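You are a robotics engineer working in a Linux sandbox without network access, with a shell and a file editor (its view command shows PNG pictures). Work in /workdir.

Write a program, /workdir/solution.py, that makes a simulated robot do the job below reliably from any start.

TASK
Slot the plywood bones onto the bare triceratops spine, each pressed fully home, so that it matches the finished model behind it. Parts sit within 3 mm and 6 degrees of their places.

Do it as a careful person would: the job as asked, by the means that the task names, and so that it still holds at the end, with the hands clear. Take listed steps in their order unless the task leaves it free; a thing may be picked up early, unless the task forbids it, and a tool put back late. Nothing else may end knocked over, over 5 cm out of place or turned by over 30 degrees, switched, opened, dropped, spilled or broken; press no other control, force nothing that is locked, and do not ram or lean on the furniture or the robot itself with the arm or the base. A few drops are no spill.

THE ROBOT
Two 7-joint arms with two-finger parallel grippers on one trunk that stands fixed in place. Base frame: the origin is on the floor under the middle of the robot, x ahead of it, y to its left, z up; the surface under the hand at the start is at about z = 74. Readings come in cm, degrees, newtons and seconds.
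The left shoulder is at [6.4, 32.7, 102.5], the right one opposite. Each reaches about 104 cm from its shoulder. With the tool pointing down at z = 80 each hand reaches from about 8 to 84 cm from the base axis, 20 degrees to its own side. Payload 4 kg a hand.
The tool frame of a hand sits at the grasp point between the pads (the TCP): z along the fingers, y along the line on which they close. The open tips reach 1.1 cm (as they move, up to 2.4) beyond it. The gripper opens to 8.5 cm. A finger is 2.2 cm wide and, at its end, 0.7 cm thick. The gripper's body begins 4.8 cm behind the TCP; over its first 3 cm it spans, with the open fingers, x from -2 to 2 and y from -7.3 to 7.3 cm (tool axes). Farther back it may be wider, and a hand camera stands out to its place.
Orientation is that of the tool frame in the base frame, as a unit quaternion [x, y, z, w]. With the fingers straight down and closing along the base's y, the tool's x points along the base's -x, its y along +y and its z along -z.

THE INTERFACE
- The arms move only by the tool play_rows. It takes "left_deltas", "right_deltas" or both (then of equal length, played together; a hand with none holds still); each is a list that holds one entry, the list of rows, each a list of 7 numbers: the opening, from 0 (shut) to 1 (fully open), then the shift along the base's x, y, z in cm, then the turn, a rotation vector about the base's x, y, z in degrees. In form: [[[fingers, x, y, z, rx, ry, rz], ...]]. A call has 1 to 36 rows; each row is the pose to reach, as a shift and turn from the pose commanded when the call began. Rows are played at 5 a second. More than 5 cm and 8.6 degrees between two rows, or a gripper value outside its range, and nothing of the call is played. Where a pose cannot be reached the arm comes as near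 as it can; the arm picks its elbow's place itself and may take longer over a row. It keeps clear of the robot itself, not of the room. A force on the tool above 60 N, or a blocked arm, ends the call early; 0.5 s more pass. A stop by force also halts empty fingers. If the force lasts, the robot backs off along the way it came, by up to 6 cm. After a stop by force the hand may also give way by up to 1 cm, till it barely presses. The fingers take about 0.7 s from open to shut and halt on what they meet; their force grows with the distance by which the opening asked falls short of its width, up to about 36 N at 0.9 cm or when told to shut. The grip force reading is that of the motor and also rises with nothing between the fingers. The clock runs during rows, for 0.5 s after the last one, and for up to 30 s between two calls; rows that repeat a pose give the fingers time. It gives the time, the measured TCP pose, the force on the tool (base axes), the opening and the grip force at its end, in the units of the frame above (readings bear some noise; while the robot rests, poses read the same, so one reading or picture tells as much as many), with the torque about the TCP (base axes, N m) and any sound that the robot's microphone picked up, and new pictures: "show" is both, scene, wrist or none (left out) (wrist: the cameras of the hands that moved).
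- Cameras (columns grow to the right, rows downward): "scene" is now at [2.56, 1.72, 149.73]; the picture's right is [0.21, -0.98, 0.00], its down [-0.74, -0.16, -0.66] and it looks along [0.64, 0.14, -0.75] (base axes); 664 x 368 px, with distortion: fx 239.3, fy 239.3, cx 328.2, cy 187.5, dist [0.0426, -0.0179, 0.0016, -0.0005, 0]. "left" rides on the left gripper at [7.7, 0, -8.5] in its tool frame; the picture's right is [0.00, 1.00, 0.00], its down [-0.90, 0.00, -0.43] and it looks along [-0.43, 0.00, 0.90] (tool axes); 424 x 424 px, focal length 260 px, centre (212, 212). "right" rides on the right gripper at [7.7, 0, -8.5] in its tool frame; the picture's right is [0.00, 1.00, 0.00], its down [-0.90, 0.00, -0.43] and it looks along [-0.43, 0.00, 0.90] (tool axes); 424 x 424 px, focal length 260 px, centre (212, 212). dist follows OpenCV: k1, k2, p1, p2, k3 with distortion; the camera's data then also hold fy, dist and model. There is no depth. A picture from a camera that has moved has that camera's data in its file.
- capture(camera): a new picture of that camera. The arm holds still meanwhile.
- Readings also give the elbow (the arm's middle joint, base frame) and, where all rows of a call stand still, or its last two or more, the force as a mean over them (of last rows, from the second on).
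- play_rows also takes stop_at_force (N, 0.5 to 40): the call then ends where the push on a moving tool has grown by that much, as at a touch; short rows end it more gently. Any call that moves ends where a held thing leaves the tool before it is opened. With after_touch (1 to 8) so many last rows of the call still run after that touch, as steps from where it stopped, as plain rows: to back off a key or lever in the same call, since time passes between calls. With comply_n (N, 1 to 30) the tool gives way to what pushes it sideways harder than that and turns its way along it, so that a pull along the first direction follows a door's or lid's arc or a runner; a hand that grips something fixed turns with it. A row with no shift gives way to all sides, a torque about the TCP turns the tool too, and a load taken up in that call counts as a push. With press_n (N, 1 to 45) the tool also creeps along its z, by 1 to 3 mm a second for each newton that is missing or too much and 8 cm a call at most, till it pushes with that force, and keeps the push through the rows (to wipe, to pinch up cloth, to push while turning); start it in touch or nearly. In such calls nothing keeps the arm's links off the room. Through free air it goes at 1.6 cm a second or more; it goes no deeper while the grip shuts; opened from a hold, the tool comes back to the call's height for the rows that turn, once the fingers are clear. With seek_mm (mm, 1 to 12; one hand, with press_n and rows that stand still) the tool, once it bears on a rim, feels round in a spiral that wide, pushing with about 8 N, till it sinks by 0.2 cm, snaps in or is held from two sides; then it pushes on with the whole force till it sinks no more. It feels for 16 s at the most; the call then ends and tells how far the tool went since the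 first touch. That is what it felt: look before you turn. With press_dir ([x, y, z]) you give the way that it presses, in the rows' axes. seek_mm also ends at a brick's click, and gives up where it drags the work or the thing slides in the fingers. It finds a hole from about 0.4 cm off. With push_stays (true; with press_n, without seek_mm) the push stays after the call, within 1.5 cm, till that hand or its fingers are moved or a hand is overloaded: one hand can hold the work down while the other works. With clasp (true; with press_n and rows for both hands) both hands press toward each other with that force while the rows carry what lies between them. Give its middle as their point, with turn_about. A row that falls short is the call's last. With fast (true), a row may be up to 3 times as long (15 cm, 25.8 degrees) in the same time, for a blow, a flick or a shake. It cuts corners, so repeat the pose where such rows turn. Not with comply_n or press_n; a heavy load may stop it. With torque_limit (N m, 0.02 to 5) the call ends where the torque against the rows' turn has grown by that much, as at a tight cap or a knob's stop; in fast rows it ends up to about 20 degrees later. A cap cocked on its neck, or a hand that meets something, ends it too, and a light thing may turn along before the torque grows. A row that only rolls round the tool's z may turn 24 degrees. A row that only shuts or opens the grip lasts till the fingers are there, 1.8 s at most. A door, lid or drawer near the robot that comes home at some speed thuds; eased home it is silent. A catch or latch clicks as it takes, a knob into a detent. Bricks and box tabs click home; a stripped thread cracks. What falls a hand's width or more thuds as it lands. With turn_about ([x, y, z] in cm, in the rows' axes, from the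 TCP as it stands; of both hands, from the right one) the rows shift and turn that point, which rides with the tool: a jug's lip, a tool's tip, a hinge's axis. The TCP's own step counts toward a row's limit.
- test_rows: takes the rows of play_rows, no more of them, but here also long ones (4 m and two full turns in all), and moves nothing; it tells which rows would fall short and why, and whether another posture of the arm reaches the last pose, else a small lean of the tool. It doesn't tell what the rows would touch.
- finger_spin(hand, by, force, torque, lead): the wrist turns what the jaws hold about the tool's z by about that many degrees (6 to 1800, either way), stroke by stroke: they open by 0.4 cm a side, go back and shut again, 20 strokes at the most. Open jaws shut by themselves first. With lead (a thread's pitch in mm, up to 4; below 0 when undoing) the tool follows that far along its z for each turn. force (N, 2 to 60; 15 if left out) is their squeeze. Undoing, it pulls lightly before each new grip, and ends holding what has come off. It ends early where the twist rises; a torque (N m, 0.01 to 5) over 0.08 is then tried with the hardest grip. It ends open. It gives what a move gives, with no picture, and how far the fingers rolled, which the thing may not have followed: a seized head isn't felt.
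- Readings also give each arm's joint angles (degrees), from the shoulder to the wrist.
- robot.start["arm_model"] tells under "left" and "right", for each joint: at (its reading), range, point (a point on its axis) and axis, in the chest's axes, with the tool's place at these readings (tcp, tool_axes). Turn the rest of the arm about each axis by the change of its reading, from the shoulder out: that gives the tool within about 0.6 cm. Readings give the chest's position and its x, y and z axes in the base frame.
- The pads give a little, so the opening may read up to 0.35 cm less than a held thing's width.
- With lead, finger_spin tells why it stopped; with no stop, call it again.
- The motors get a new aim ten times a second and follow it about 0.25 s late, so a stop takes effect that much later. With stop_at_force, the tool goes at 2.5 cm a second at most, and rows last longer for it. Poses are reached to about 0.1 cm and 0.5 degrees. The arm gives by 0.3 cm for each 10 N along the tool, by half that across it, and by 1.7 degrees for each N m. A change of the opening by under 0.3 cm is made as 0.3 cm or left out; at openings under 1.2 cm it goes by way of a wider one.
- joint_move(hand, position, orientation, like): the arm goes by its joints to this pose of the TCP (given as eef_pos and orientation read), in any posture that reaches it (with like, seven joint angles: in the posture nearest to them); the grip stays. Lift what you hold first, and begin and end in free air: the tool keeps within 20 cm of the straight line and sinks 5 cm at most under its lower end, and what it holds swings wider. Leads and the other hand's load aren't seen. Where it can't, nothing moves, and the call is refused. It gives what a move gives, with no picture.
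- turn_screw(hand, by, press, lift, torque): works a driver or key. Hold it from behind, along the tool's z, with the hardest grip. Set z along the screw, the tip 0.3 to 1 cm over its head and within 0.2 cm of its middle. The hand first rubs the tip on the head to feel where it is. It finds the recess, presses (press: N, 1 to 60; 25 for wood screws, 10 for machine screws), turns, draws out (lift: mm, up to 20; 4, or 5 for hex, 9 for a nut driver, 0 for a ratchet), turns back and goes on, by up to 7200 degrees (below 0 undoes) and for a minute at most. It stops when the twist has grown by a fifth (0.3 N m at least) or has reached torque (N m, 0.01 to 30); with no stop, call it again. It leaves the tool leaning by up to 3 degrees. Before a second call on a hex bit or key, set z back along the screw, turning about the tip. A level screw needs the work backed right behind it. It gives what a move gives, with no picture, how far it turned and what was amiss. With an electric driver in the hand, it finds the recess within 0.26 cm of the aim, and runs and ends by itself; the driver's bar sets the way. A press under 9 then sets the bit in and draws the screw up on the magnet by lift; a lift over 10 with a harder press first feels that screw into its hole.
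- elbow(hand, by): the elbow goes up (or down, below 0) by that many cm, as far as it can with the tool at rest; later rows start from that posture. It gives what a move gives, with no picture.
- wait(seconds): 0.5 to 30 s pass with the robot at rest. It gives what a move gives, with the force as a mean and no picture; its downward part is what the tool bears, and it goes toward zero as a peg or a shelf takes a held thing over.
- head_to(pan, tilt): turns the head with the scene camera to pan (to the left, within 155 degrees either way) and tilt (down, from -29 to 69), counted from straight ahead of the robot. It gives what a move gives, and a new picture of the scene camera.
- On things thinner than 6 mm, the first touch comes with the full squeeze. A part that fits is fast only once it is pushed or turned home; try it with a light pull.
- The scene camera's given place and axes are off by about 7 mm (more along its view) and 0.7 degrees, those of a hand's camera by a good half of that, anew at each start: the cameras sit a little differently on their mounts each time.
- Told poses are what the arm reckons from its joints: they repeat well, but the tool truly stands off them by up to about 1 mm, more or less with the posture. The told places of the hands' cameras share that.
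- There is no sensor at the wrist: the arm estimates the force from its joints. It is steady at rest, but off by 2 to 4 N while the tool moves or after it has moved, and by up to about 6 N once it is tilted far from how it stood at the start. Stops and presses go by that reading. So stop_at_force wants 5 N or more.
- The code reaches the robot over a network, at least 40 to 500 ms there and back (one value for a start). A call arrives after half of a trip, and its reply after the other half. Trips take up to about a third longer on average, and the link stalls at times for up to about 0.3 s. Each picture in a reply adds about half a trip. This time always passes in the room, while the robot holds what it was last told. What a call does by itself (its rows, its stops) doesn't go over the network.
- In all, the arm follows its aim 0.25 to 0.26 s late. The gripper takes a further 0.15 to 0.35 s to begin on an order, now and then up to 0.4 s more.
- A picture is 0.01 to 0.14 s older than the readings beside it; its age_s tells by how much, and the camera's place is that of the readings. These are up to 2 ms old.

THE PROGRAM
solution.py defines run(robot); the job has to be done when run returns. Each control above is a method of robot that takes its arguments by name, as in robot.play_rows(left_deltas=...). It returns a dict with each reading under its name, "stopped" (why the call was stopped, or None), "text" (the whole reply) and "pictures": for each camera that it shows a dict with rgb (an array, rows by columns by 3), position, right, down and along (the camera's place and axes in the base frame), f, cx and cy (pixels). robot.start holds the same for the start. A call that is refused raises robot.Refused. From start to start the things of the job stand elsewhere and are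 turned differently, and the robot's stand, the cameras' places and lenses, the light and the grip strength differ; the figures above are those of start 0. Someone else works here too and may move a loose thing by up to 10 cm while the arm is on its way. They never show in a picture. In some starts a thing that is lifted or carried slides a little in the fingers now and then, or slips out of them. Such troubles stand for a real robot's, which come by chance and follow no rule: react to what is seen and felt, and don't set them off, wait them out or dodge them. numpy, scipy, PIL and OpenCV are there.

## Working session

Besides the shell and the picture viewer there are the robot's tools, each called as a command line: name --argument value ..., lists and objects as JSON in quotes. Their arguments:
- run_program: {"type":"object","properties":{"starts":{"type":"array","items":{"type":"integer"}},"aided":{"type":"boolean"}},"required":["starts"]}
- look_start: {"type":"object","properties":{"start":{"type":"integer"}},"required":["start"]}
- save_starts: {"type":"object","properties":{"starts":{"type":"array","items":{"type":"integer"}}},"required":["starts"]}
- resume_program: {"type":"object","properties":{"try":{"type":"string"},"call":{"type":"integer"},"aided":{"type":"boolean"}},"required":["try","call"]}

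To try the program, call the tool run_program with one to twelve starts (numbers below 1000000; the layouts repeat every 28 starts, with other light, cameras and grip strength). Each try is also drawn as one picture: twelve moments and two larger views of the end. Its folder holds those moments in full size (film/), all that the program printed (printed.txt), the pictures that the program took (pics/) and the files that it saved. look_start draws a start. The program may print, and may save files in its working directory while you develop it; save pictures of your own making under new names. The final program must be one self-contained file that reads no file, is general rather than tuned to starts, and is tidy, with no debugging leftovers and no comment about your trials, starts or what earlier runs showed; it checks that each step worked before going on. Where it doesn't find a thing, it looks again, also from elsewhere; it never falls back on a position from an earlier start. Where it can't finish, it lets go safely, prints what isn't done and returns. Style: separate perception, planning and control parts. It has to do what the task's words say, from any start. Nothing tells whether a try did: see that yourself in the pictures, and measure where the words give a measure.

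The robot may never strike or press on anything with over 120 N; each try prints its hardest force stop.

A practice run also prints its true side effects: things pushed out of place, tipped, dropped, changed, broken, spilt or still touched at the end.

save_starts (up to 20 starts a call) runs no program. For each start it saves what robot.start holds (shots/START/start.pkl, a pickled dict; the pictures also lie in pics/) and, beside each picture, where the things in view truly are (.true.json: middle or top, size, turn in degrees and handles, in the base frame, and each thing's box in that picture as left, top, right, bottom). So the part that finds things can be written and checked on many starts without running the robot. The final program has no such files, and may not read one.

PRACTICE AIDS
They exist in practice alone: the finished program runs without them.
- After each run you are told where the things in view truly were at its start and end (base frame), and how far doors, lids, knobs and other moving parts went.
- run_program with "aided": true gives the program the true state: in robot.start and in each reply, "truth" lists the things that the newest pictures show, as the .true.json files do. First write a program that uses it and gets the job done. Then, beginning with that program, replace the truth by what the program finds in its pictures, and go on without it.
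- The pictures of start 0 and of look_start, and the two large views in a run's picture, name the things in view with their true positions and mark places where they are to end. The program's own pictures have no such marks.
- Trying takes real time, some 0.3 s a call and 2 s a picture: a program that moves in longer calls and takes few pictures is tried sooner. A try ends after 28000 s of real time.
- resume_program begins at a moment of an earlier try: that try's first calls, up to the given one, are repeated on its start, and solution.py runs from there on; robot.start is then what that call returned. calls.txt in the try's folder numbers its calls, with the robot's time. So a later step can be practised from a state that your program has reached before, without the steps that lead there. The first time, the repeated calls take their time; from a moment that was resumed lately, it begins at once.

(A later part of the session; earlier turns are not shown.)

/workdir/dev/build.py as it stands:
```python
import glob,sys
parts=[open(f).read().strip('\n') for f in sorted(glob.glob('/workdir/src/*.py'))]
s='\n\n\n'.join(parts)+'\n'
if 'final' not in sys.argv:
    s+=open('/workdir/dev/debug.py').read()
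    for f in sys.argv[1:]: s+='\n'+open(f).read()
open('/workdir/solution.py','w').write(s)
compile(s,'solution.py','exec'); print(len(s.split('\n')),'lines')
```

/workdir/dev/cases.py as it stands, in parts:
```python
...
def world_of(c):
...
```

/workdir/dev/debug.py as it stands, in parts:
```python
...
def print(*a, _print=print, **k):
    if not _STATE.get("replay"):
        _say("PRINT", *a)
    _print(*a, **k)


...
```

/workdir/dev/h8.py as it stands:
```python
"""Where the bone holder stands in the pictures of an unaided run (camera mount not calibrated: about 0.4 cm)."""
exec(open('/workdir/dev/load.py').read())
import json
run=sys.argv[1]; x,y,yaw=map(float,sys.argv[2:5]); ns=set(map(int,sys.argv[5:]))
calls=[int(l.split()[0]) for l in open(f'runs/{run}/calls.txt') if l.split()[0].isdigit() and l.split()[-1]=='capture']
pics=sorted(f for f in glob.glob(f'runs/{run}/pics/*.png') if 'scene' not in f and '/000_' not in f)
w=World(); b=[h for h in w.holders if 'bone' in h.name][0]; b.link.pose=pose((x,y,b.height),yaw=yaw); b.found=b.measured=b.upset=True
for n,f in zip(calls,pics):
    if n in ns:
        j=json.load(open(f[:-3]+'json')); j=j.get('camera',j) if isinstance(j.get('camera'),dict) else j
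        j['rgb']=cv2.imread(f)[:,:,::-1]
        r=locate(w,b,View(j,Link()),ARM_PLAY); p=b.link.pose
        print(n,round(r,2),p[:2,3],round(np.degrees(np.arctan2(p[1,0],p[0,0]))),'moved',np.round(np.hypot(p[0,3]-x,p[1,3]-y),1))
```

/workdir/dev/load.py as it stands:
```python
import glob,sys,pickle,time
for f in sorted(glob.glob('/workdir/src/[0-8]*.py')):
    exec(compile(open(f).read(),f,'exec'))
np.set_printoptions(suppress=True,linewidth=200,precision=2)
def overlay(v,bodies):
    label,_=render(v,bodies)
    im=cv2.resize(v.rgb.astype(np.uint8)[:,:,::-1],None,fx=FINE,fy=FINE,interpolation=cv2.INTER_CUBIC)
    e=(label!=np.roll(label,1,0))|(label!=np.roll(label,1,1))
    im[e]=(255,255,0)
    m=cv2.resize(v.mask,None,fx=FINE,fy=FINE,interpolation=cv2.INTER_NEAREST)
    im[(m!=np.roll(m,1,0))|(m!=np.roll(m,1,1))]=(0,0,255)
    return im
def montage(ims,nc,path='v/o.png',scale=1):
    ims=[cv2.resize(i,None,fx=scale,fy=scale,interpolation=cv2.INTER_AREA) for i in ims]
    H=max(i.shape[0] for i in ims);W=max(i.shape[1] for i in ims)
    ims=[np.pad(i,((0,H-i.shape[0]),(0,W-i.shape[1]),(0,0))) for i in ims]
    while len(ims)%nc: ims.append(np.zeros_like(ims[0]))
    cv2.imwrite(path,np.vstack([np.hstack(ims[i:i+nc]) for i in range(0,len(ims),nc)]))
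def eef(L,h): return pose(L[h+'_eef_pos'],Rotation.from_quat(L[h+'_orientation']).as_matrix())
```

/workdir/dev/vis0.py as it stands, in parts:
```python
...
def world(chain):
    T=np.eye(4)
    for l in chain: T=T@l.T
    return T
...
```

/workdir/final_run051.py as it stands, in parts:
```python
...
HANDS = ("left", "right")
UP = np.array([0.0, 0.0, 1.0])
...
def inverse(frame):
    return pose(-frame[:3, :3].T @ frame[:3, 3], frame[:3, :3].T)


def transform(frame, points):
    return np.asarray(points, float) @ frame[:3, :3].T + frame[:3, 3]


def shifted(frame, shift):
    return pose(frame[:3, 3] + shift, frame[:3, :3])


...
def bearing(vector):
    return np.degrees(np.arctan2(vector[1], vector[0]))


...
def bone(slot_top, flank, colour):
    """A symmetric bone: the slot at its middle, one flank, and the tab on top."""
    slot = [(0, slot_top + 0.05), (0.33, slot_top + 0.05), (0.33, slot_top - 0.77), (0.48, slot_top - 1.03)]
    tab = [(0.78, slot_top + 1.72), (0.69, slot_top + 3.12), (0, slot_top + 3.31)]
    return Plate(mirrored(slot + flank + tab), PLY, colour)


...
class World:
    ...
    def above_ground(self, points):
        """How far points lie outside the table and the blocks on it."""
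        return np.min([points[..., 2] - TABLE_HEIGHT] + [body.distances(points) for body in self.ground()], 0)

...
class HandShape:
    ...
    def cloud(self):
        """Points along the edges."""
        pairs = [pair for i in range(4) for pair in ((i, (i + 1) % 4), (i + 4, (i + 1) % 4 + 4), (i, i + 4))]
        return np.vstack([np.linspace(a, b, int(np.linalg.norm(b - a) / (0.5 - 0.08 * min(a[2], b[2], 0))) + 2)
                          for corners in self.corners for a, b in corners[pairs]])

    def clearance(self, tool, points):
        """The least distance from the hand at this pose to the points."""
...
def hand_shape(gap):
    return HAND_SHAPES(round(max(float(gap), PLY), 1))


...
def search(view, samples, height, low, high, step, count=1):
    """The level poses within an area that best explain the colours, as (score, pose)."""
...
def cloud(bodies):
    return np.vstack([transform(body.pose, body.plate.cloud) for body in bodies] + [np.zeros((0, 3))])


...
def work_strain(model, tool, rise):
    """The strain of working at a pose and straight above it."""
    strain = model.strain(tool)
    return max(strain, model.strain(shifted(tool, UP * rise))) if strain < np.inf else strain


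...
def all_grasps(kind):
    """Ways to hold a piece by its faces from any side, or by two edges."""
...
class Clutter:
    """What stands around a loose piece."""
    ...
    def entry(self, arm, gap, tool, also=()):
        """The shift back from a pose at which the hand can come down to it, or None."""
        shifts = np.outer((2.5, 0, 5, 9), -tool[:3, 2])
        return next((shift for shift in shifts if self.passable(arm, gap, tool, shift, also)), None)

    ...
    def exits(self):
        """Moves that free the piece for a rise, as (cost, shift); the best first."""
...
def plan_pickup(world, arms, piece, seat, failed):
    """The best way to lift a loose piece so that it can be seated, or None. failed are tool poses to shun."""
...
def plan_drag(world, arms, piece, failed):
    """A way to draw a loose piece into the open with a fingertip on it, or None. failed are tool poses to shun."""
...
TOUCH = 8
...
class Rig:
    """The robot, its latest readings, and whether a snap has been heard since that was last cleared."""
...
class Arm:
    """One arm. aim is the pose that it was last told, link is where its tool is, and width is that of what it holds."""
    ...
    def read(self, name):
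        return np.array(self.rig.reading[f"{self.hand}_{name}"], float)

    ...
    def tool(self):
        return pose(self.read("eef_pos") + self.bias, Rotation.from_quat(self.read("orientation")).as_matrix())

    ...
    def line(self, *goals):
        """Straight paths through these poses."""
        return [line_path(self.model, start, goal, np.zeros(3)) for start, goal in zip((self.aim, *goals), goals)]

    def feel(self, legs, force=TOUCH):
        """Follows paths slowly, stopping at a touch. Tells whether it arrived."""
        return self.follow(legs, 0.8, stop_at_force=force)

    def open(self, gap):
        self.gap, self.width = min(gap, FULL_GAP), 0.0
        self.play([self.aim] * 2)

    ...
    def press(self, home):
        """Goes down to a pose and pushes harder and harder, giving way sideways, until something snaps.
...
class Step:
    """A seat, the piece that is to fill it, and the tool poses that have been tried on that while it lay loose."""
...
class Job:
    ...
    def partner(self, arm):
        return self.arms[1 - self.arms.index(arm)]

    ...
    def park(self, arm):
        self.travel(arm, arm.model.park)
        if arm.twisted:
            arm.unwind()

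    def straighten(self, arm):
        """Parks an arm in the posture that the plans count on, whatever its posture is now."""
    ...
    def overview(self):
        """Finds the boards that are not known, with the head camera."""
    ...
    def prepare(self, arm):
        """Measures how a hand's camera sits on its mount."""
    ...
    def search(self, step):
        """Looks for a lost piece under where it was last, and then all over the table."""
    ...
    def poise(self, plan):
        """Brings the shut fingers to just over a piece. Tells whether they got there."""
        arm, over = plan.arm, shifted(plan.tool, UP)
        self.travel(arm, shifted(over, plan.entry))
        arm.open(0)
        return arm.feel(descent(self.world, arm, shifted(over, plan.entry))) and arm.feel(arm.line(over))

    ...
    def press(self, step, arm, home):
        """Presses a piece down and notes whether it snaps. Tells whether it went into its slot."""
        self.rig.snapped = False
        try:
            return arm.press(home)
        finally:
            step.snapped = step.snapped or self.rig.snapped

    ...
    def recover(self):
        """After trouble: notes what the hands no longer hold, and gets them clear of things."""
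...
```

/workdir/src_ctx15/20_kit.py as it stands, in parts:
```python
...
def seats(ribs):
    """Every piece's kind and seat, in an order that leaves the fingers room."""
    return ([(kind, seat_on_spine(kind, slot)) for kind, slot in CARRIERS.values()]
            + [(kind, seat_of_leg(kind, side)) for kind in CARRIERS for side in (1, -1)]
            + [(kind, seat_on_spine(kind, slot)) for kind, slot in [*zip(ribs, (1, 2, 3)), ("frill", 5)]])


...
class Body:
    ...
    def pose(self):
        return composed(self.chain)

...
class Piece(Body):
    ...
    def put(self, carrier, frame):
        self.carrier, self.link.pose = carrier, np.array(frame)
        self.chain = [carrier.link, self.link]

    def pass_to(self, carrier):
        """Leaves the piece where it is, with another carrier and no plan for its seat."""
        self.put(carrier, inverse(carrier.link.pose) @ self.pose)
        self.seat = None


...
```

View /workdir/v/o.png

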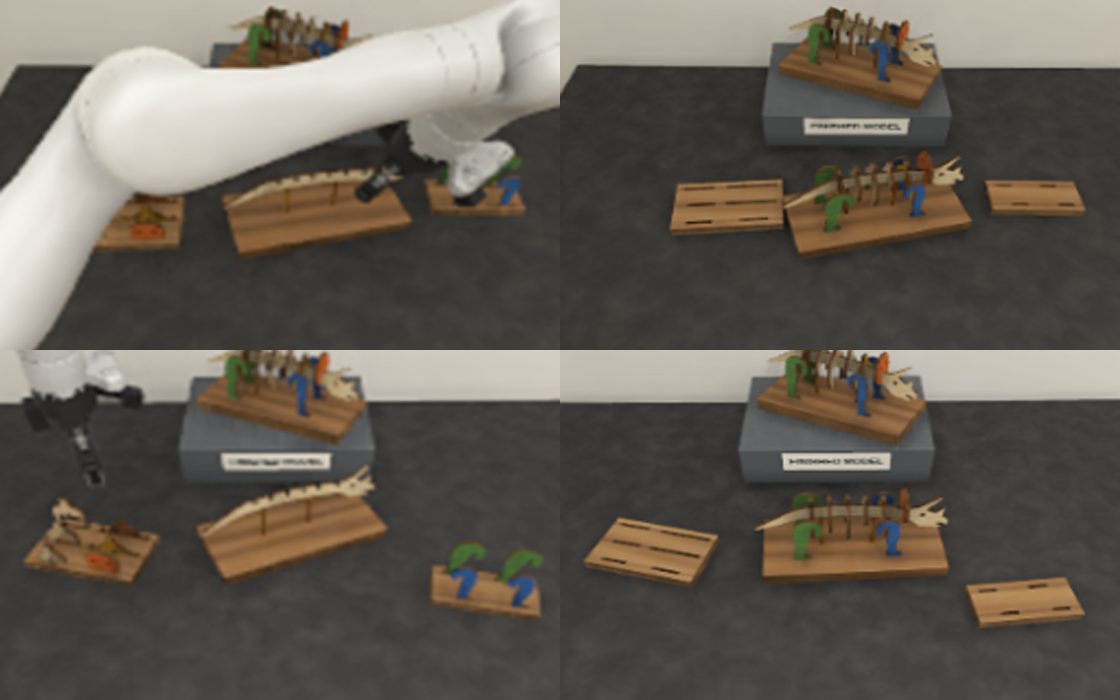

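```bash
cd /workdir
sed -n 1,326p src/45_regrasping.py | awk '/^class Clutter/,0' | head -230; sed -n 362,401p src/40_planning.py; sed -n 155,175p src/20_kit.py
```

```text
class Clutter:
    """What stands around a loose piece."""

    def __init__(self, world, piece):
        self.world, self.piece, self.own = world, piece, cloud([piece])
        ground = world.ground()
        plywood, blocks = cloud([body for body in world.bodies() if body not in ground + [piece]]), cloud(ground)
        self.plywood, self.blocks = (points[np.linalg.norm(points - piece.middle, axis=1) < 38]
                                     for points in (plywood, blocks))
        self.rise = min(self.plywood[:, 2].max(initial=piece.middle[2] + 3), CEILING) - self.own[:, 2].min()

    def clear(self, gap, tool, shifts, also=()):
        """Whether the hand touches nothing at these shifts from a pose; its tips may rest on the ground."""
        shape = hand_shape(gap)
        if self.world.above_ground(transform(tool, shape.corners) + shifts[:, None, None]).min() < -0.06:
            return False
        return all(shape.clearance(shifted(tool, shift), points) > margin
                   for shift in shifts for points, margin in ((self.plywood, 0.2), (self.blocks, -0.06), *also))

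    def passable(self, arm, gap, tool, shift, also=()):
        """Whether the hand can go from a pose by a shift, and then up and away."""
        return (work_strain(arm.model, shifted(tool, shift), 3) < np.inf
                and self.clear(gap, tool, sweep(shift, self.rise + 2)[::2], also))

    def entry(self, arm, gap, tool, also=()):
        """The shift back from a pose at which the hand can come down to it, or None."""
        shifts = np.outer((2.5, 0, 5, 9), -tool[:3, 2])
        return next((shift for shift in shifts if self.passable(arm, gap, tool, shift, also)), None)

    def friction(self, shifts):
        """How hard the piece rubs on things while it goes by these shifts."""
        middle = self.piece.middle + shifts[-1] / 2
        near = self.plywood[np.linalg.norm((self.plywood - middle)[:, :2], axis=1) < 6 + np.linalg.norm(shifts[-1, :2]) / 2]
        room = self.piece.plate.distances(transform(inverse(self.piece.pose), near - shifts[:, None])).min(1, initial=1)
        room = np.minimum(room, self.world.above_ground(self.own[::4] + shifts[:, None]).min(1))
        return 3 * np.clip(min(room[0], 0) - 0.06 - room, 0, None).sum() + np.clip(0.3 - room, 0, 0.3).sum() / 10

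    def exits(self):
        """Moves that free the piece for a rise, as (cost, shift); the best first."""
        ways = [turn(UP * side) @ (np.cos(slope), 0, np.sin(slope))
                for side in range(0, 360, 20) for slope in (0.1, 0.5, 1.0)]
        ways += [sign * axis for axis in self.piece.pose[:3, :3].T for sign in (1, -1) if sign * axis[2] > 0.05]
        shifts = [np.zeros(3)] + [way * length for way in ways for length in (1.5, 3, 5.5, 9)]
        costs = [self.friction(sweep(shift, self.rise)) + np.linalg.norm(shift) / 15 for shift in shifts]
        return sorted(zip(costs, shifts), key=by_first)


class Approach:
    """A way to get at a piece: the tool comes down at the shift entry from its pose, and leaves by the shift leave."""

    def __init__(self, arm, grasp, tool, entry, leave, cost):
        self.arm, self.grasp, self.tool, self.entry, self.leave, self.cost = arm, grasp, tool, entry, leave, cost


def repeats(piece, tool, failed):
    """How much a pose of the tool is like the failed ones, which are given in the piece's frame."""
    return sum(np.exp(-np.sum((np.array(separation(tool, piece.pose @ old)) / (1.5, 20)) ** 2)) for old in failed)


def plan_pickup(world, arms, piece, seat, failed):
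    """The best way to lift a loose piece so that it can be seated, or None. failed are tool poses to shun."""
    clutter, relay, frame = Clutter(world, piece), Relay(world, arms, piece, seat), piece.pose
    exits, candidates = [entry for entry in clutter.exits() if entry[0] < 4], []
    for arm in arms:
        onward = min(passes * HAND_OVER_COST + min((cost for cost, _ in relay.finals[last]), default=4.5)
                     for passes, last in ((1, relay.other[arm]), (2.2, arm)))
        for cost, grasp in relay.finals[arm] + [(grasp.weakness + onward, grasp) for grasp in all_grasps(piece.kind)]:
            tool = frame @ grasp.tool
            if tool[2, 2] < -0.3 and hand_shape(grasp.width).lowest(tool) > TABLE_HEIGHT - 0.06:
                own = work_strain(arm.model, tool, 3) + 1 + tool[2, 2] + 3 * repeats(piece, tool, failed)
                candidates.append((own + cost, own, arm, grasp, tool))
    best, tried = None, 0
    for hope, own, arm, grasp, tool in sorted(candidates, key=by_first):
        limit = best.cost if best else IMPOSSIBLE
        if hope > limit - 0.5 or tried == 12:
            break
        if not all(clutter.clear(gap, tool, np.zeros((1, 3))) for gap in (grasp.gap, grasp.width)):
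            continue
        entry = clutter.entry(arm, grasp.gap, tool, [(clutter.own, 0.3)])
        ways = exits[:5] + [(cost, shift) for cost, shift in exits[5:] if unit(shift) @ tool[:3, 2] < -0.75][:5]
        leave = entry is not None and next((way for way in ways if clutter.passable(arm, grasp.width, tool, way[1])), None)
        if leave:
            tried, cost = tried + 1, own + grasp.weakness + leave[0]
            cost += relay.plan(arm, grasp, limit - cost, twice=tried < 4 or not best)[0]
            if cost < limit - 1e-6:
                best = Approach(arm, grasp, tool, entry, leave[1], cost)
    return best


def touches(clutter, arms, options):
    """Those of the options (cost, tool) in which the shut fingers fit, as (cost, arm, tool)."""
    for cost, tool in options:
        strains = {arm: work_strain(arm.model, tool, 2) for arm in arms}
        if min(strains.values()) < np.inf and clutter.clear(0, tool, np.zeros((1, 3))):
            yield from ((cost + strain, arm, tool) for arm, strain in strains.items() if strain < np.inf)


def plan_touch(clutter, rated, shift):
    """The cheapest of the touches to which the hand can come, and from which it can go by a shift; or None."""
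    for cost, arm, tool in sorted(rated, key=by_first)[:150]:
        if clutter.clear(0, tool, sweep(shift, 0)[::2]):
            entry = clutter.entry(arm, 0, shifted(tool, UP), [(clutter.own, 0.3)])
            if entry is not None and clutter.passable(arm, 0, shifted(tool, UP + shift), entry):
                return Approach(arm, None, tool, entry, shift, cost)
    return None


def plan_push(world, arm, piece):
    """A way to press on a piece that stands in its slot, straight over the slot, or None."""
    clutter, border, x = Clutter(world, piece), piece.plate.border, SLOT_ENDS[piece.kind][0]
    top = transform(piece.pose, (x, 0, border[np.abs(border[:, 0] - x) < 0.3, 1].max()))
    options = [((lean / 20) ** 2, pose(top - tip_reach(0) * axes[:, 2], axes))
               for lean, axes in leaning_axes((10, 20, 30, 40), 30)]
    return plan_touch(clutter, touches(clutter, [arm], options), np.zeros(3))


def upper_spots(points):
    """A few places, well apart, on the upper side of a cloud."""
    spots = []
    for point, near in zip(points, cKDTree(points[:, :2]).query_ball_point(points[:, :2], 0.7)):
        spot = points[near][points[near, 2] > point[2] - 0.25].mean(0)
        if points[near, 2].max() < point[2] + 0.15 and all(np.linalg.norm(spot - old) > 1.6 for old in spots):
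            spots.append(spot)
    return spots

        (plan.piece if plan else stock(world, kind)[0]).put(world.spine, plan.seat if plan else seat)
    for piece, carrier, frame in before:
        piece.put(carrier, frame)
    return costs


def slide_goals(world, board):
    """Poses near a board's own place to which it can be slid without touching another."""
    others = cKDTree(cloud([body for each in world.boards if each is not board for body in each.fixed[:2]])[:, :2])
    footprint = transform(board.fixed[0].chain[1].pose, board.fixed[0].plate.cloud)
    for direction, angle in itertools.product(range(90, 271, 30), (0, -20, 20)):
        goal = shifted(board.origin @ pose(yaw=angle), MOST_SLIDE * turn(UP * direction)[:, 0])
        points = transform(goal, footprint)
        if others.query(points[:, :2])[0].min() > 3 and world.inside_table(points).min() > 3:
            yield goal


def handles(world, board):
    """Tool poses, in a board's frame, that pinch something by which it can be slid."""
    for tilt, side in itertools.product((0, -10, 10, -20, 20, -30, 30), (1, -1)):
        if board is world.spine:
            yield from (pinch((x, 0, z), tilt, side) for x, z in ((0, 10.4), (-2.8, 10.5), (-12.8, 8.6), (11.3, 8.2)))
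        else:
            yield from (piece.link.pose @ tool for piece in world.on(board)
                        for _, tool in face_grasps(piece.kind, tilt, side)[:1])


def plan_handle(world, arms, board, goal):
    """The arm and handle with which to slide a board to that pose, or None."""
    options = [(work_strain(arm.model, board.link.pose @ handle, 2) + work_strain(arm.model, goal @ handle, 2)
                + np.linalg.norm(handle[:2, 3]) / 6 + 6 * (1 + handle[2, 2]), arm, handle)
               for handle in handles(world, board) for arm in arms]
    own = transform(inverse(board.link.pose), cloud(world.group(board)))
    for cost, arm, handle in sorted(options, key=by_first):
        if (cost < np.inf and hand_shape(PICK_GAP).clearance(handle, own) > 0.35
                and all(has_room(world, place @ handle, board) for place in (board.link.pose, goal))):
            return arm, handle
    return None


    It is found when its place is roughly known, and measured once a hand's camera has seen it. A holder is upset if
    its pieces are not seen to stand in their slots.
    """

    def __init__(self, name, height=TABLE_HEIGHT):
        self.name, self.height, self.link = name, height, Link()
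        self.found = self.measured = self.upset = False
        self.slid_from, self.not_at = None, []
        self.fixed = [Body(plate, [self.link, Link(pose(at))]) for plate, at in BOARDS.get(name, [])]

    @property
    def origin(self):
        """Where it belongs, even after the robot has slid it."""
        return self.link.pose if self.slid_from is None else self.slid_from

    def level(self):
        now = self.link.pose
        self.link.pose = pose((now[0, 3], now[1, 3], self.height), yaw=bearing(now[:, 0]))


class World:
```

```bash
cd /workdir && cat > dev/d9.py <<'EOF'
# practice only: from 052_start267 call 125 on (hip seated, shoulder flat on the bone holder), tries drags
def _resumed(robot):
    job = Job(robot)
    w = job.world
    holder = [h for h in w.holders if "bone" in h.name][0]
    legs = [h for h in w.holders if h is not holder][0]
    for board, (x, y, yaw) in ((w.spine, (61.6, -7.6, -76)), (holder, (61.1, 22.9, -81)), (legs, (66.3, -36.7, -91))):
        board.link.pose, board.found = pose((x, y, board.height), yaw=yaw), True
    job.steps = [Step(kind, seat) for kind, seat in seats(("middle rib", "long rib", "short rib"))]
    hip, shoulder = job.steps[:2]
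    for step in (hip, shoulder):
        step.piece = next(p for p in w.pieces if p.kind == step.kind)
    hip.piece.seat, hip.done = hip.seat, True
    hip.piece.put(w.spine, hip.seat)
    shoulder.piece.pass_to(w.nowhere)
    for arm in job.arms:
        job.straighten(arm)
    job.overview()
    for arm in job.arms:
        job.prepare(arm)
    return job, holder, shoulder


def _tell(label, holder, piece):
    h, p = holder.link.pose, inverse(holder.link.pose) @ piece.pose
    print(label, "holder", h[:2, 3].round(1), round(bearing(h[:, 0])), "piece on it", transform(p, piece.plate.middle).round(1),
          round(bearing(p[:, 0])), "normal", p[:3, 1].round(2))
EOF
cat > dev/d10.py <<'EOF'
def _drag(self, step, depth):
    piece = step.piece
    plan = plan_drag(self.world, self.arms, piece, [])
    arm = plan.arm
    self.park(self.partner(arm))
    piece.pass_to(self.world.nowhere)
    if self.poise(plan):
        idle = arm.read("contact_force")
        arm.feel(arm.line(shifted(plan.tool, -0.4 * UP)), 0.75 * TOUCH)
        print("touch at", (arm.tool - plan.tool)[2, 3].round(2), arm.read("contact_force") - idle, "shift", plan.leave.round(1), "z", plan.tool[:3, 2].round(2))
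        pressed = shifted(arm.tool, -depth * UP)
        arm.feel(arm.line(pressed, shifted(pressed, plan.leave)), 2.5 * TOUCH)
        print("end", (arm.tool - pressed)[:3, 3].round(2), arm.read("contact_force") - idle)
        arm.feel(arm.line(shifted(arm.tool, UP), shifted(arm.tool, UP + plan.entry)), 2 * TOUCH)
    self.recover()


def run(robot):
    job, holder, step = _resumed(robot)
    for depth in (0.0, 0.1, 0.2):
        job.search(step)
        _tell("before %s" % depth, holder, step.piece)
        _drag(job, step, depth)
    job.search(step)
    _tell("end", holder, step.piece)
EOF
python3 dev/build.py dev/d9.py dev/d10.py; sed -n 1,30p src/20_kit.py | grep -nE "PLY|HOLDER|BOARDS"; grep -n "^BOARDS" -A10 src/20_kit.py; grep -n "def tip_reach" -A6 src/25_hand.py; grep -n "def leaning_axes" -A8 src/*.py;  grep -n "def above_ground" -B5 -A12 src/20_kit.py
```

```text
3057 lines
7:PLY = 0.6
8:HOLDER_FLOOR = 0.7
9:HOLDER_DEPTH = 1.1
17:    return Plate(mirrored(slot + flank + tab), PLY, colour)
76:BOARDS = {"bone holder": [(block(19, 11.6, 1.8, "wood"), (0, 0, 0))],
77-          "leg holder": [(block(16, 7.8, 1.8, "wood"), (0, 0, 0))],
78-          "spine": STAND, "finished model": STAND}
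79-STOCK = {"bone holder": [("hip bone", 4.0, 4.4), ("shoulder bone", 4.0, 0), ("frill", 4.5, -4.4),
80-                         ("long rib", -5.5, 4.4), ("middle rib", -4.8, 0), ("short rib", -4.8, -4.4)],
81-         "leg holder": [("hind leg", 4, 2.5), ("hind leg", -4, 2.5), ("foreleg", 4, -2.5), ("foreleg", -4, -2.5)]}
82-
83-
84-def slot_end(kind):
85-    x, z = SLOT_ENDS[kind]
86-    return np.array([x, 0, z], float)
18:def tip_reach(gap):
19-    """How far the fingertips stand out beyond the TCP."""
20-    return np.sqrt(5.715 ** 2 - (gap / 2 - 0.49) ** 2) - 3.27
21-
22-
23-class HandShape:
24-    """The gripper at some opening, as prisms along the tool's x."""
src/40_planning.py:21:def leaning_axes(angles, yaw_step):
src/40_planning.py-22-    """(angle, axes) of the tool at all yaws, pointing down or leaning by these angles to any side."""
src/40_planning.py-23-    leans = [np.zeros(3)] + [angle * turn(UP * side)[0] for angle in angles for side in range(0, 360, 30)]
src/40_planning.py-24-    return [(np.linalg.norm(lean), tool_axes(yaw, lean)) for yaw in range(0, 360, yaw_step) for lean in leans]
src/40_planning.py-25-
src/40_planning.py-26-
src/40_planning.py-27-def yaw_and_lean(tool):
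src/40_planning.py-28-    along = tool[:3, 2]
src/40_planning.py-29-    axis = np.cross(-UP, along)
198-
199-    def ground(self):
200-        """The solid blocks on the table."""
201-        return [self.plinth] + [board.fixed[0] for board in self.boards]
202-
203:    def above_ground(self, points):
204-        """How far points lie outside the table and the blocks on it."""
205-        return np.min([points[..., 2] - TABLE_HEIGHT] + [body.distances(points) for body in self.ground()], 0)
206-
207-    def on(self, carrier):
208-        return [piece for piece in self.pieces if piece.carrier is carrier]
209-
210-    def group(self, board):
211-        return board.fixed + self.on(board)
212-
213-    def intact(self, board):
214-        """What can be counted on to be seen of a board."""
215-        return board.fixed if board.upset else self.group(board)
```

resume_program --try "052_start267" --call 125 --aided true

```text
start 267: the program crashed; ended at 402 s after 0 calls; force stops 0; side effects: none; picture: runs/053_start267/film.png
truly, at the start (base frame, cm): dinosaur spine middle [61.6, -7.6, 80.8], turned -76.0 degrees; middle rib middle [59.0, 29.4, 78.1], turned -178.0 degrees; long rib middle [63.3, 30.3, 78.9], turned -178.0 degrees; short rib middle [54.6, 29.2, 77.4], turned -178.0 degrees; brown hip bone middle [63.7, 20.8, 77.3], turned -178.0 degrees; green hind leg middle [68.8, -32.7, 79.6], turned -91.0 degrees; green hind leg middle [68.7, -40.7, 79.6], turned -91.0 degrees; yellow shoulder bone middle [59.3, 20.6, 77.3], turned -178.0 degrees; blue foreleg middle [63.8, -32.7, 79.3], turned -91.0 degrees; blue foreleg middle [63.7, -40.7, 79.3], turned -91.0 degrees; orange frill middle [55.0, 19.9, 77.7], turned -178.0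 degrees; leg holder middle [66.3, -36.7, 74.9], turned -91.0 degrees; bone holder middle [59.2, 24.6, 74.9], turned -88.0 degrees
truly, at the end (base frame, cm): dinosaur spine middle [61.6, -7.6, 80.8], turned -76.0 degrees; middle rib middle [60.3, 28.0, 78.1], turned -171.0 degrees; long rib middle [64.6, 29.4, 78.9], turned -171.0 degrees; short rib middle [56.0, 27.3, 77.4], turned -171.0 degrees; brown hip bone middle [60.0, -1.5, 86.1], turned -75.0 degrees; green hind leg middle [68.8, -32.7, 79.6], turned -91.0 degrees; green hind leg middle [68.7, -40.7, 79.6], turned -91.0 degrees; yellow shoulder bone middle [59.9, 18.9, 77.2], turned -171.0 degrees; blue foreleg middle [63.8, -32.7, 79.3], turned -91.0 degrees; blue foreleg middle [63.7, -40.7, 79.3], turned -91.0 degrees; orange frill middle [57.4, 18.1, 77.7], turned -171.0 degrees; bone holder middle [61.2, 23.2, 74.9], turned -81.0 degrees; finished model middle [96.5, -5.7, 90.6], turned -115.0 degrees
Traceback (most recent call last):
  File "solution.py", line 3050, in run
    job, holder, step = _resumed(robot)
                        ~~~~~~~~^^^^^^^
  File "solution.py", line 3006, in _resumed
    job = Job(robot)
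  File "solution.py", line 2201, in __init__
    self.arms = [Arm(self.rig, hand) for hand in HANDS]
                 ~~~^^^^^^^^^^^^^^^^
  File "solution.py", line 2046, in __init__
    self.camera = camera_on_tool(self.aim, camera_pose(rig.robot.start["pictures"][hand]))
                                                       ~~~~~~~~~~~~~~~~~~~~~~~~~~~^^^^^^
KeyError: 'right'
```

```bash
cd /workdir && python3 - <<'EOF'
p='dev/d9.py'; s=open(p).read()
s=s.replace('''    job = Job(robot)
''','''    for hand in HANDS:
        robot.start["pictures"][hand] = robot.capture(camera=hand)["pictures"][hand]
    job = Job(robot)
''')
open(p,'w').write(s)
EOF
python3 dev/build.py dev/d9.py dev/d10.py
```

```text
3059 lines
```

resume_program --try "052_start267" --call 125 --aided true

```text
start 267: the program ran to its end; ended at 680 s after 86 calls; force stops 0; side effects: none; picture: runs/054_start267/film.png
truly, at the start (base frame, cm): dinosaur spine middle [61.6, -7.6, 80.8], turned -76.0 degrees; middle rib middle [59.0, 29.4, 78.1], turned -178.0 degrees; long rib middle [63.3, 30.3, 78.9], turned -178.0 degrees; short rib middle [54.6, 29.2, 77.4], turned -178.0 degrees; brown hip bone middle [63.7, 20.8, 77.3], turned -178.0 degrees; green hind leg middle [68.8, -32.7, 79.6], turned -91.0 degrees; green hind leg middle [68.7, -40.7, 79.6], turned -91.0 degrees; yellow shoulder bone middle [59.3, 20.6, 77.3], turned -178.0 degrees; blue foreleg middle [63.8, -32.7, 79.3], turned -91.0 degrees; blue foreleg middle [63.7, -40.7, 79.3], turned -91.0 degrees; orange frill middle [55.0, 19.9, 77.7], turned -178.0 degrees; leg holder middle [66.3, -36.7, 74.9], turned -91.0 degrees; bone holder middle [59.2, 24.6, 74.9], turned -88.0 degrees
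truly, at the end (base frame, cm): dinosaur spine middle [61.6, -7.6, 80.8], turned -76.0 degrees; middle rib middle [62.1, 26.6, 78.1], turned -162.0 degrees; long rib middle [66.1, 28.6, 78.9], turned -162.0 degrees; short rib middle [57.9, 25.3, 77.4], turned -162.0 degrees; brown hip bone middle [60.0, -1.5, 86.1], turned -75.0 degrees; green hind leg middle [68.8, -32.7, 79.6], turned -91.0 degrees; green hind leg middle [68.7, -40.7, 79.6], turned -91.0 degrees; yellow shoulder bone middle [63.1, 17.7, 77.2], turned -170.0 degrees; blue foreleg middle [63.8, -32.7, 79.3], turned -91.0 degrees; blue foreleg middle [63.7, -40.7, 79.3], turned -91.0 degrees; orange frill middle [60.7, 16.3, 77.7], turned -162.0 degrees; bone holder middle [63.6, 22.0, 74.9], turned -72.0 degrees; finished model middle [96.5, -5.7, 90.6], turned -115.0 degrees
before 0.0 holder [61.2 23.2] -81 piece on it [ 4.  -1.9  3.2] 0 normal [0.   0.54 0.84]
touch at 0.12 [0.5 0.8 1.9] shift [ 2.8 -1.   0. ] z [ 0.18 -0.1  -0.98]
end [ 2.78 -1.03 -0.02] [-1.2  3.  -0.3]
before 0.1 holder [61.3 23.2] -81 piece on it [ 4.1 -1.9  3.2] 0 normal [0.   0.54 0.84]
touch at 0.12 [-0.7  0.8  0.6] shift [ 2.8 -1.   0. ] z [ 0.18 -0.1  -0.98]
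end [ 2.76 -1.01  0.11] [-4.8  3.5  2.8]
before 0.2 holder [63.1 22.2] -74 piece on it [ 4.  -1.9  3.2] 0 normal [0.   0.55 0.84]
touch at 0.12 [-1.9  1.5 -0.2] shift [ 2.8 -1.   0. ] z [ 0.18 -0.1  -0.98]
end [ 2.87 -1.05 -0.03] [-0.9  1.8 -0.6]
end holder [63.7 21.9] -72 piece on it [ 4.  -1.8  3.3] -4 normal [0.06 0.45 0.89]
```

```bash
cd /workdir
sed -n 1,135p src/45_regrasping.py | awk '/^class Relay/{exit} {print}'; grep -n "_case" dev/debug.py | head -5; ls runs/054_start267
```

```text
# ======================================================================================
# Planning for a piece that lies loose: picking it up and passing it from hand to hand
# ======================================================================================

PLATE_NORMAL = np.array([0.0, 1.0, 0.0])
PAD_HALF = 1.1
HAND_OVER_COST = 1.5
STAND_OFF = 14
EASY_REACH = 48


class Grasp:
    """The tool's pose in a piece's frame, the width between the pads, and the gap that goes round it."""

    def __init__(self, tool, width=PLY, weakness=0.0):
        self.tool, self.width, self.weakness = tool, width, weakness
        self.gap = min(width + PICK_GAP - PLY, FULL_GAP)


def held_grasp(piece):
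    """The grasp with which a piece is held now."""
    return Grasp(inverse(piece.link.pose), piece.carrier.width if piece.carrier.width > 1.5 * PLY else PLY)


def tool_at(tip, forward, closing, width):
    return pose(tip - tip_reach(width) * forward, np.array([np.cross(closing, forward), closing, forward]).T)


def edge_contact(along, aside, half):
    """Where pads of that half width meet an outline from both sides, and how badly they sit."""
    def extremes(width):
        return np.array([along[np.abs(aside) < width].min(), along[np.abs(aside) < width].max()])

    ends = extremes(half)
    touches = [aside[(np.abs(aside) < half) & (np.abs(along - end) < 0.07)] for end in ends]
    skew = max(max(map(min, touches)) - min(map(max, touches)), 0) / (ends[1] - ends[0] + 0.1)
    slope = np.abs(extremes(half + 0.4) - ends).max() / 0.4
    flaw = 3 * skew + 2 * slope + 0.4 * max(1 - max(map(np.ptp, touches)), 0)
    return ends, flaw if skew < 0.25 and slope < 0.45 else np.inf


def edge_grasps(contact, closing, width, flaw, leans):
    """Grasps of two edges from either face. beyond is how far the tips pass the far face."""
    for normal, lean, beyond in itertools.product((PLATE_NORMAL, -PLATE_NORMAL), leans, (1.0, 0.4, 0, -0.2)):
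        sideways, sine, cosine = np.cross(closing, normal), np.sin(np.radians(lean)), np.cos(np.radians(lean))
        tip = (contact + (PLY / 2 + beyond - PAD_HALF * abs(sine)) * normal
               + PAD_HALF * cosine * np.clip(lean / 30, -1, 1) * sideways)
        weakness = flaw + (lean / (11 + 60 * max(beyond, 0))) ** 2 + 0.2 * (beyond < 0.2) + 0.8 * (beyond < 0)
        yield Grasp(tool_at(tip, cosine * normal + sine * sideways, closing, width), width, weakness)


@functools.cache
def all_grasps(kind):
    """Ways to hold a piece by its faces from any side, or by two edges."""
    plate, grasps = SHAPES[kind], []
    border = np.linspace(plate.border, np.roll(plate.border, -1, 0), 3, endpoint=False).reshape(-1, 2)
    for angle in range(0, 360, 10):
        way = turn(PLATE_NORMAL * angle) @ UP
        side = np.cross(PLATE_NORMAL, way)
        along, across = border @ way[::2], border @ side[::2]
        for offset in np.arange(across.min() + 0.3, across.max() - 0.2, 0.5):
            ends, flaw = edge_contact(along, across - offset, PAD_HALF)
            narrow_ends, narrow_flaw = edge_contact(along, across - offset, 0.4)
            for depth in (1.2, 2.2, 3.3) * (angle % 20 == 0):
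                tool = tool_at(offset * side + (ends[0] + depth) * way, way, PLATE_NORMAL, PLY)
                area = pad_area(plate, tool)
                if area > 1:
                    grasps += [Grasp(tool @ pose(yaw=roll), PLY, 2 * max(1 - area / 3.5, 0) ** 2) for roll in (0, 180)]
            if flaw < np.inf and 2 * PLY < ends[1] - ends[0] < FULL_GAP - 1.2:
                may_lean = narrow_flaw < np.inf and np.abs(narrow_ends - ends).max() < 0.2
                off_centre = abs(offset - plate.dots.mean(0) @ side)
                grasps += edge_grasps(offset * side + ends.mean() * way, way, ends[1] - ends[0], flaw + off_centre / 10,
                                      range(-60, 61, 15) if may_lean else [0])
    return grasps


def seat_cost(world, arm, piece, grasp, seat):
    """How hard it is for an arm to bring a piece into that seat with that grasp; infinite if it can't."""
    local = transform(inverse(grasp.tool), piece.plate.dots)
    pads = piece.plate.dots[(np.abs(local[:, 0]) < PAD_HALF) & (np.abs(local[:, 2] - tip_reach(PLY) + 1.9) < 1.9)]
    area, tilt = len(pads) * DOT_SPACING ** 2, np.degrees(np.arccos(np.clip(-grasp.tool[2, 2], -1, 1)))
    if grasp.width > PLY or tilt > 55 or area < 0.5:
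        return np.inf
    lever = abs(pads[:, 0].mean() - SLOT_ENDS[piece.kind][0]) - (1.5 if piece.kind in CARRIERS else 0.2)
    seated = world.spine.link.pose @ seat
    strain = work_strain(arm.model, seated @ grasp.tool, LOW_HOVER)
    if lever > (2.5 if piece.kind in CARRIERS else 1.0) or strain == np.inf:
        return np.inf
    around = surrounding_cloud(surroundings(world.group(world.spine), seated))
    if (hand_shape(RELEASE_GAP).clearance(grasp.tool, around) < 0
            or not has_room(world, seated @ grasp.tool, world.spine, 0.3, piece)):
        return np.inf
    return strain + (tilt / 22) ** 2 + tilt / 60 + 0.5 * max(lever, 0) + 3 * max(1 - area / 3, 0) ** 2


def best_seat(world, arm, piece, grasp, seat):
    """(cost, pose) of the easiest among the poses that fill a seat."""
    return min(((seat_cost(world, arm, piece, grasp, end), end) for end in equivalents(piece.kind, seat)), key=by_first)


def seating_grasps(world, arm, piece, seat):
    """Grasps with which an arm can seat a piece, as (cost, grasp); the best first."""
    arounds = [surrounding_cloud(surroundings(world.group(world.spine), world.spine.link.pose @ end))
               for end in equivalents(piece.kind, seat)]
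    rated = []
    for tilt, side in itertools.product(range(-45, 46, 5), (1, -1)):
        roomy = (Grasp(tool) for _, tool in face_grasps(piece.kind, tilt, side)
                 if min(hand_shape(RELEASE_GAP).clearance(tool, around) for around in arounds) > 0.28)
        rated += [(best_seat(world, arm, piece, grasp, seat)[0], grasp) for grasp in itertools.islice(roomy, 1)]
    return sorted((entry for entry in rated if entry[0] < np.inf), key=by_first)


def hands_fit(given, taken, margin=0.6):
    """Whether one hand can come and take a piece, and the other then let go and leave."""
    if given.tool[:3, 2] @ taken.tool[:3, 2] > 0.85 - margin / 2:
        return False
    for back, (moving, still) in itertools.product((0, 2, 4.5), ((taken, given), (given, taken))):
        tool = moving.tool @ pose((0, 0, -back))
        for gap in (moving.gap, moving.width)[:2 - bool(back)]:
            if hand_shape(still.width).clearance(still.tool, transform(tool, hand_shape(gap).cloud)) < margin:
                return False
    return True


def meeting(world, holds):
    """(strain, pose of the piece) at which the two (arm, grasp) can both hold it."""
    (_, left), (_, right) = sorted(holds, key=lambda hold: HANDS.index(hold[0].hand))
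    across = unit(right.tool[:3, 2] - left.tool[:3, 2])
    forward = left.tool[:3, 2] + right.tool[:3, 2]
    forward = unit(forward if np.linalg.norm(forward) > 0.1 else np.cross(across, (1, 2, 3)))
    own = pose((left.tool[:3, 3] + right.tool[:3, 3]) / 2, np.array([forward, across, np.cross(forward, across)]).T)
    ahead = np.clip(world.table_top[:, 0].min() + 24, 46, 54)
    best = np.inf, None
    for pitch, roll, yaw in itertools.product(range(-180, 180, 20), (0, -20, 20), (0, -25, 25)):
        frame = pose((ahead, 0, 0), turn(UP * yaw) @ turn((roll, 0, 0)) @ turn((0, pitch, 0))) @ inverse(own)
154:def _case(what, w, piece, **more):
163:    _case("stray", world, piece, lost_at=lost_at, usual=usual, rating=r,
169:    _case("pickup", world, piece, seat=seat, failed=list(failed))
calls.txt
cases.pkl
film
film.png
pics
printed.txt
solution.py
trace.txt
```

```bash
cd /workdir && sed -n 150,180p dev/debug.py; grep -l "def .*case_world\|def rebuild\|def world_of" dev/*.py; grep -n "^def " dev/cases.py 2>/dev/null; ls cases | wc -l; ls cases | head -5; ls runs/*/cases.pkl | wc -l
```

```text
    _view_init(self, picture, mount)
    self._picture, self._truth = picture, _STATE.get("now")


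def _case(what, w, piece, **more):
    true = {}
    _CASES.append(dict(what=what, n=_STATE["n"], boards={b.name: b.link.pose.copy() for b in w.boards}, table=w.table_top, index=w.pieces.index(piece),
                       pieces=[(p.kind, getattr(p.carrier, "name", None) or p.carrier.hand, p.link.pose.copy(), p.seat) for p in w.pieces], **more))
    _pickle.dump(_CASES, open(_STATE.get("folder", ".") + "/cases.pkl", "wb"))


def locate_stray(world, piece, clues, lost_at, usual):
    r = _locate_stray(world, piece, clues, lost_at, usual)
    _case("stray", world, piece, lost_at=lost_at, usual=usual, rating=r,
          views=[dict(picture=c.view._picture, mount=c.view.chain[1].pose, mask=c.view.mask, truth=c.view._truth) for c in clues])
    return r


def plan_pickup(world, arms, piece, seat, failed):
    _case("pickup", world, piece, seat=seat, failed=list(failed))
    return _plan_pickup(world, arms, piece, seat, failed)


View.__init__ = _keeping_init
_wrap(_G, "locate", lambda r, w, b, *a: _board(b))
_wrap(_G, "survey", lambda r, w, *v: [_board(b) for b in w.boards])
_wrap(_G, "calibrate", lambda r, w, m, s: (_say("mount", deviation(np.eye(4), m.pose)), [_board(b) for b in {b for _, b, _ in s}]))
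_wrap(_G, "rib_evidence", lambda r, *a: _say({"".join(x[0] for x in k): round(v) for k, v in r.items()}))
_wrap(_G, "gauge", _after_gauge)
_wrap(_G, "gauge_spin")
_wrap(_G, "gauge_seated", lambda r, w, p, v: _say("seated", deviation(p.seat, p.link.pose)))
dev/cases.py
4:def load_cases(pattern,what):
12:def world_of(c):
21:def arms_of(c):
25:def true_of(c,w,p):
6
011_start30
011_start41
018_start113
018_start121
018_start123
78
```

```bash
cd /workdir && cat dev/cases.py; cat > dev/k1.py <<'EOF'
"""Why no grasp is found for the leaning shoulder bone."""
exec(open('/workdir/dev/cases.py').read())
import collections
c=[c for c in pickle.load(open('runs/054_start267/cases.pkl','rb')) if c['what']=='stray'][1]
c['run']=c.get('run','054_start267'); w,p=world_of(c)[:2]
st=pickle.load(open('runs/050_start400/log.pkl','rb'))[0]
class R: start=st
arms=[Arm(Rig(R),h) for h in HANDS]
p.pass_to(w.table); H=[h for h in w.holders if 'bone' in h.name][0].link.pose
own=transform(inverse(H),cloud([p])); print('extent',own.min(0),own.max(0),'below ground',w.above_ground(cloud([p])).min())
cl=Clutter(w,p); print('exits',[(round(a,1),(b@H[:3,:3]).round(1)) for a,b in cl.exits()[:4]])
why=collections.Counter(); near=[]
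for g in all_grasps(p.kind):
    t=p.pose@g.tool
    if t[2,2]>-0.3: why['dir']+=1; continue
    m=[]
    for gap in (g.gap,g.width):
        s=hand_shape(gap); m+=[w.above_ground(transform(t,s.corners)).min(),s.clearance(t,cl.plywood),s.clearance(t,cl.blocks)]
    ground,ply=min(m[0],m[2],m[3],m[5]),min(m[1],m[4])
    near.append((min(ground+0.06,ply-0.2),round(ground,2),round(ply,2),round(g.width,1),round(g.weakness,1),(inverse(H)@t)[:3,3].round(1),(inverse(H)@t)[:3,2].round(2),(inverse(H)@t)[:3,1].round(2),round(work_strain(arms[0].model,t,3),1),cl.entry(arms[0],g.gap,t,[(cl.own,0.3)]) if min(ground+0.06,ply-0.2)>0 else None))
near.sort(key=lambda e:-e[0]); print(len(near),sum(e[0]>0 for e in near))
for e in near[:14]: print(*e[1:])
seat=dict(seats(('middle rib','long rib','short rib')))[p.kind]
t=time.time(); pl=plan_pickup(w,arms,p,seat,[]); print(pl and pl.cost,time.time()-t)
EOF
python3 dev/k1.py
```

```text
exec(open('/workdir/dev/load.py').read())
import os
from multiprocessing import Pool
def load_cases(pattern,what):
    out=[]
    for f in sorted(glob.glob(f'/workdir/cases/{pattern}/cases.pkl')+glob.glob(f'/workdir/runs/{pattern}/cases.pkl')):
        for i,c in enumerate(pickle.load(open(f,'rb'))):
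            c['run']=f.split('/')[3]; c['i']=i
            if c['what']==what: out.append(c)
    return out
class A: pass
def world_of(c):
    w=World(); w.dress_model(('middle rib','long rib','short rib'))
    for b in w.boards: b.link.pose=c['boards'][b.name].copy(); b.found=True
    w.table_top=c['table']; names={b.name:b for b in w.boards+[w.table,w.nowhere]}
    for p,(k,n,f,s) in zip(w.pieces,c['pieces']): p.put(names[n],f); p.seat=s
    views=[]
    for v in c.get('views',[]):
        V=View(v['picture'],Link(v['mount'])); V.mask=v['mask'].copy(); views.append(V)
    return w,w.pieces[c['index']],views
def arms_of(c):
    st=pickle.load(open(f"/workdir/runs/{c['run']}/log.pkl",'rb'))[0]; arms=[]
    for h in HANDS: a=A(); a.hand=h; a.shape=hand_shape(8.5); a.model=ArmModel(st,h); arms.append(a)
    return arms
def true_of(c,w,p):
    known=[q.middle for q in w.pieces if q is not p and q.kind==p.kind]
    ts=[t for v in c['views'] for t in v['truth'] or [] if t['name'].endswith(p.kind) and all(np.linalg.norm(k-t['centre'])>1 for k in known)]
    return ts[-1] if ts else None
extent [-0.44 -4.31  1.55] [8.56 0.46 4.93] below ground -0.2483330797129384
exits [(np.float64(0.2), array([0. , 0.8, 1.3])), (np.float64(0.2), array([0.1, 0.8, 1.3])), (np.float64(0.2), array([-0.1,  0.8,  1.3])), (np.float64(0.2), array([0.4, 0.7, 1.3]))]
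1930 0
-0.13 0.25 6.9 9.6 [ 5.8 -0.5  4.5] [ 0.25 -0.83 -0.49] [-0.87 -0.42  0.27] inf None
-0.13 0.43 6.9 18.9 [ 5.9 -0.7  4.6] [-0.35  0.13 -0.93] [-0.87 -0.42  0.27] 0.1 None
-0.13 0.68 6.9 9.6 [ 5.7 -0.3  4.4] [-0.25 -0.11 -0.96] [-0.87 -0.42  0.27] 0.2 None
-0.16 0.21 7.0 2.2 [ 5.6 -0.9  4.3] [-0.   -0.54 -0.84] [ 0.94  0.29 -0.19] inf None
-0.17 0.49 6.9 18.8 [ 5.9 -0.6  4.5] [-0.35  0.13 -0.93] [ 0.87  0.42 -0.27] 0.0 None
-0.18 0.71 6.9 9.5 [ 5.6 -0.2  4.3] [-0.25 -0.11 -0.96] [ 0.87  0.42 -0.27] 0.0 None
-0.18 0.14 6.9 8.8 [ 5.8 -0.6  4.3] [ 0.25 -0.83 -0.49] [-0.87 -0.42  0.27] inf None
-0.18 0.29 6.9 18.1 [ 5.9 -0.8  4.4] [-0.35  0.13 -0.93] [-0.87 -0.42  0.27] 0.1 None
0.15 0.07 6.6 2.3 [ 5.8 -1.2  4.7] [-0.   -0.54 -0.84] [-0.94 -0.29  0.19] inf None
-0.24 0.35 6.9 18.0 [ 5.9 -0.7  4.4] [-0.35  0.13 -0.93] [ 0.87  0.42 -0.27] 0.0 None
-0.01 -0.01 6.6 1.5 [ 5.8 -1.3  4.5] [-0.   -0.54 -0.84] [-0.94 -0.29  0.19] inf None
-0.27 0.58 6.9 8.8 [ 5.7 -0.4  4.2] [-0.25 -0.11 -0.96] [-0.87 -0.42  0.27] 0.2 None
-0.31 0.21 7.0 1.4 [ 5.6 -1.   4.2] [-0.   -0.54 -0.84] [ 0.94  0.29 -0.19] inf None
-0.31 0.65 6.9 8.7 [ 5.6 -0.3  4.2] [-0.25 -0.11 -0.96] [ 0.87  0.42 -0.27] 0.0 None
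None 2.521977186203003
```

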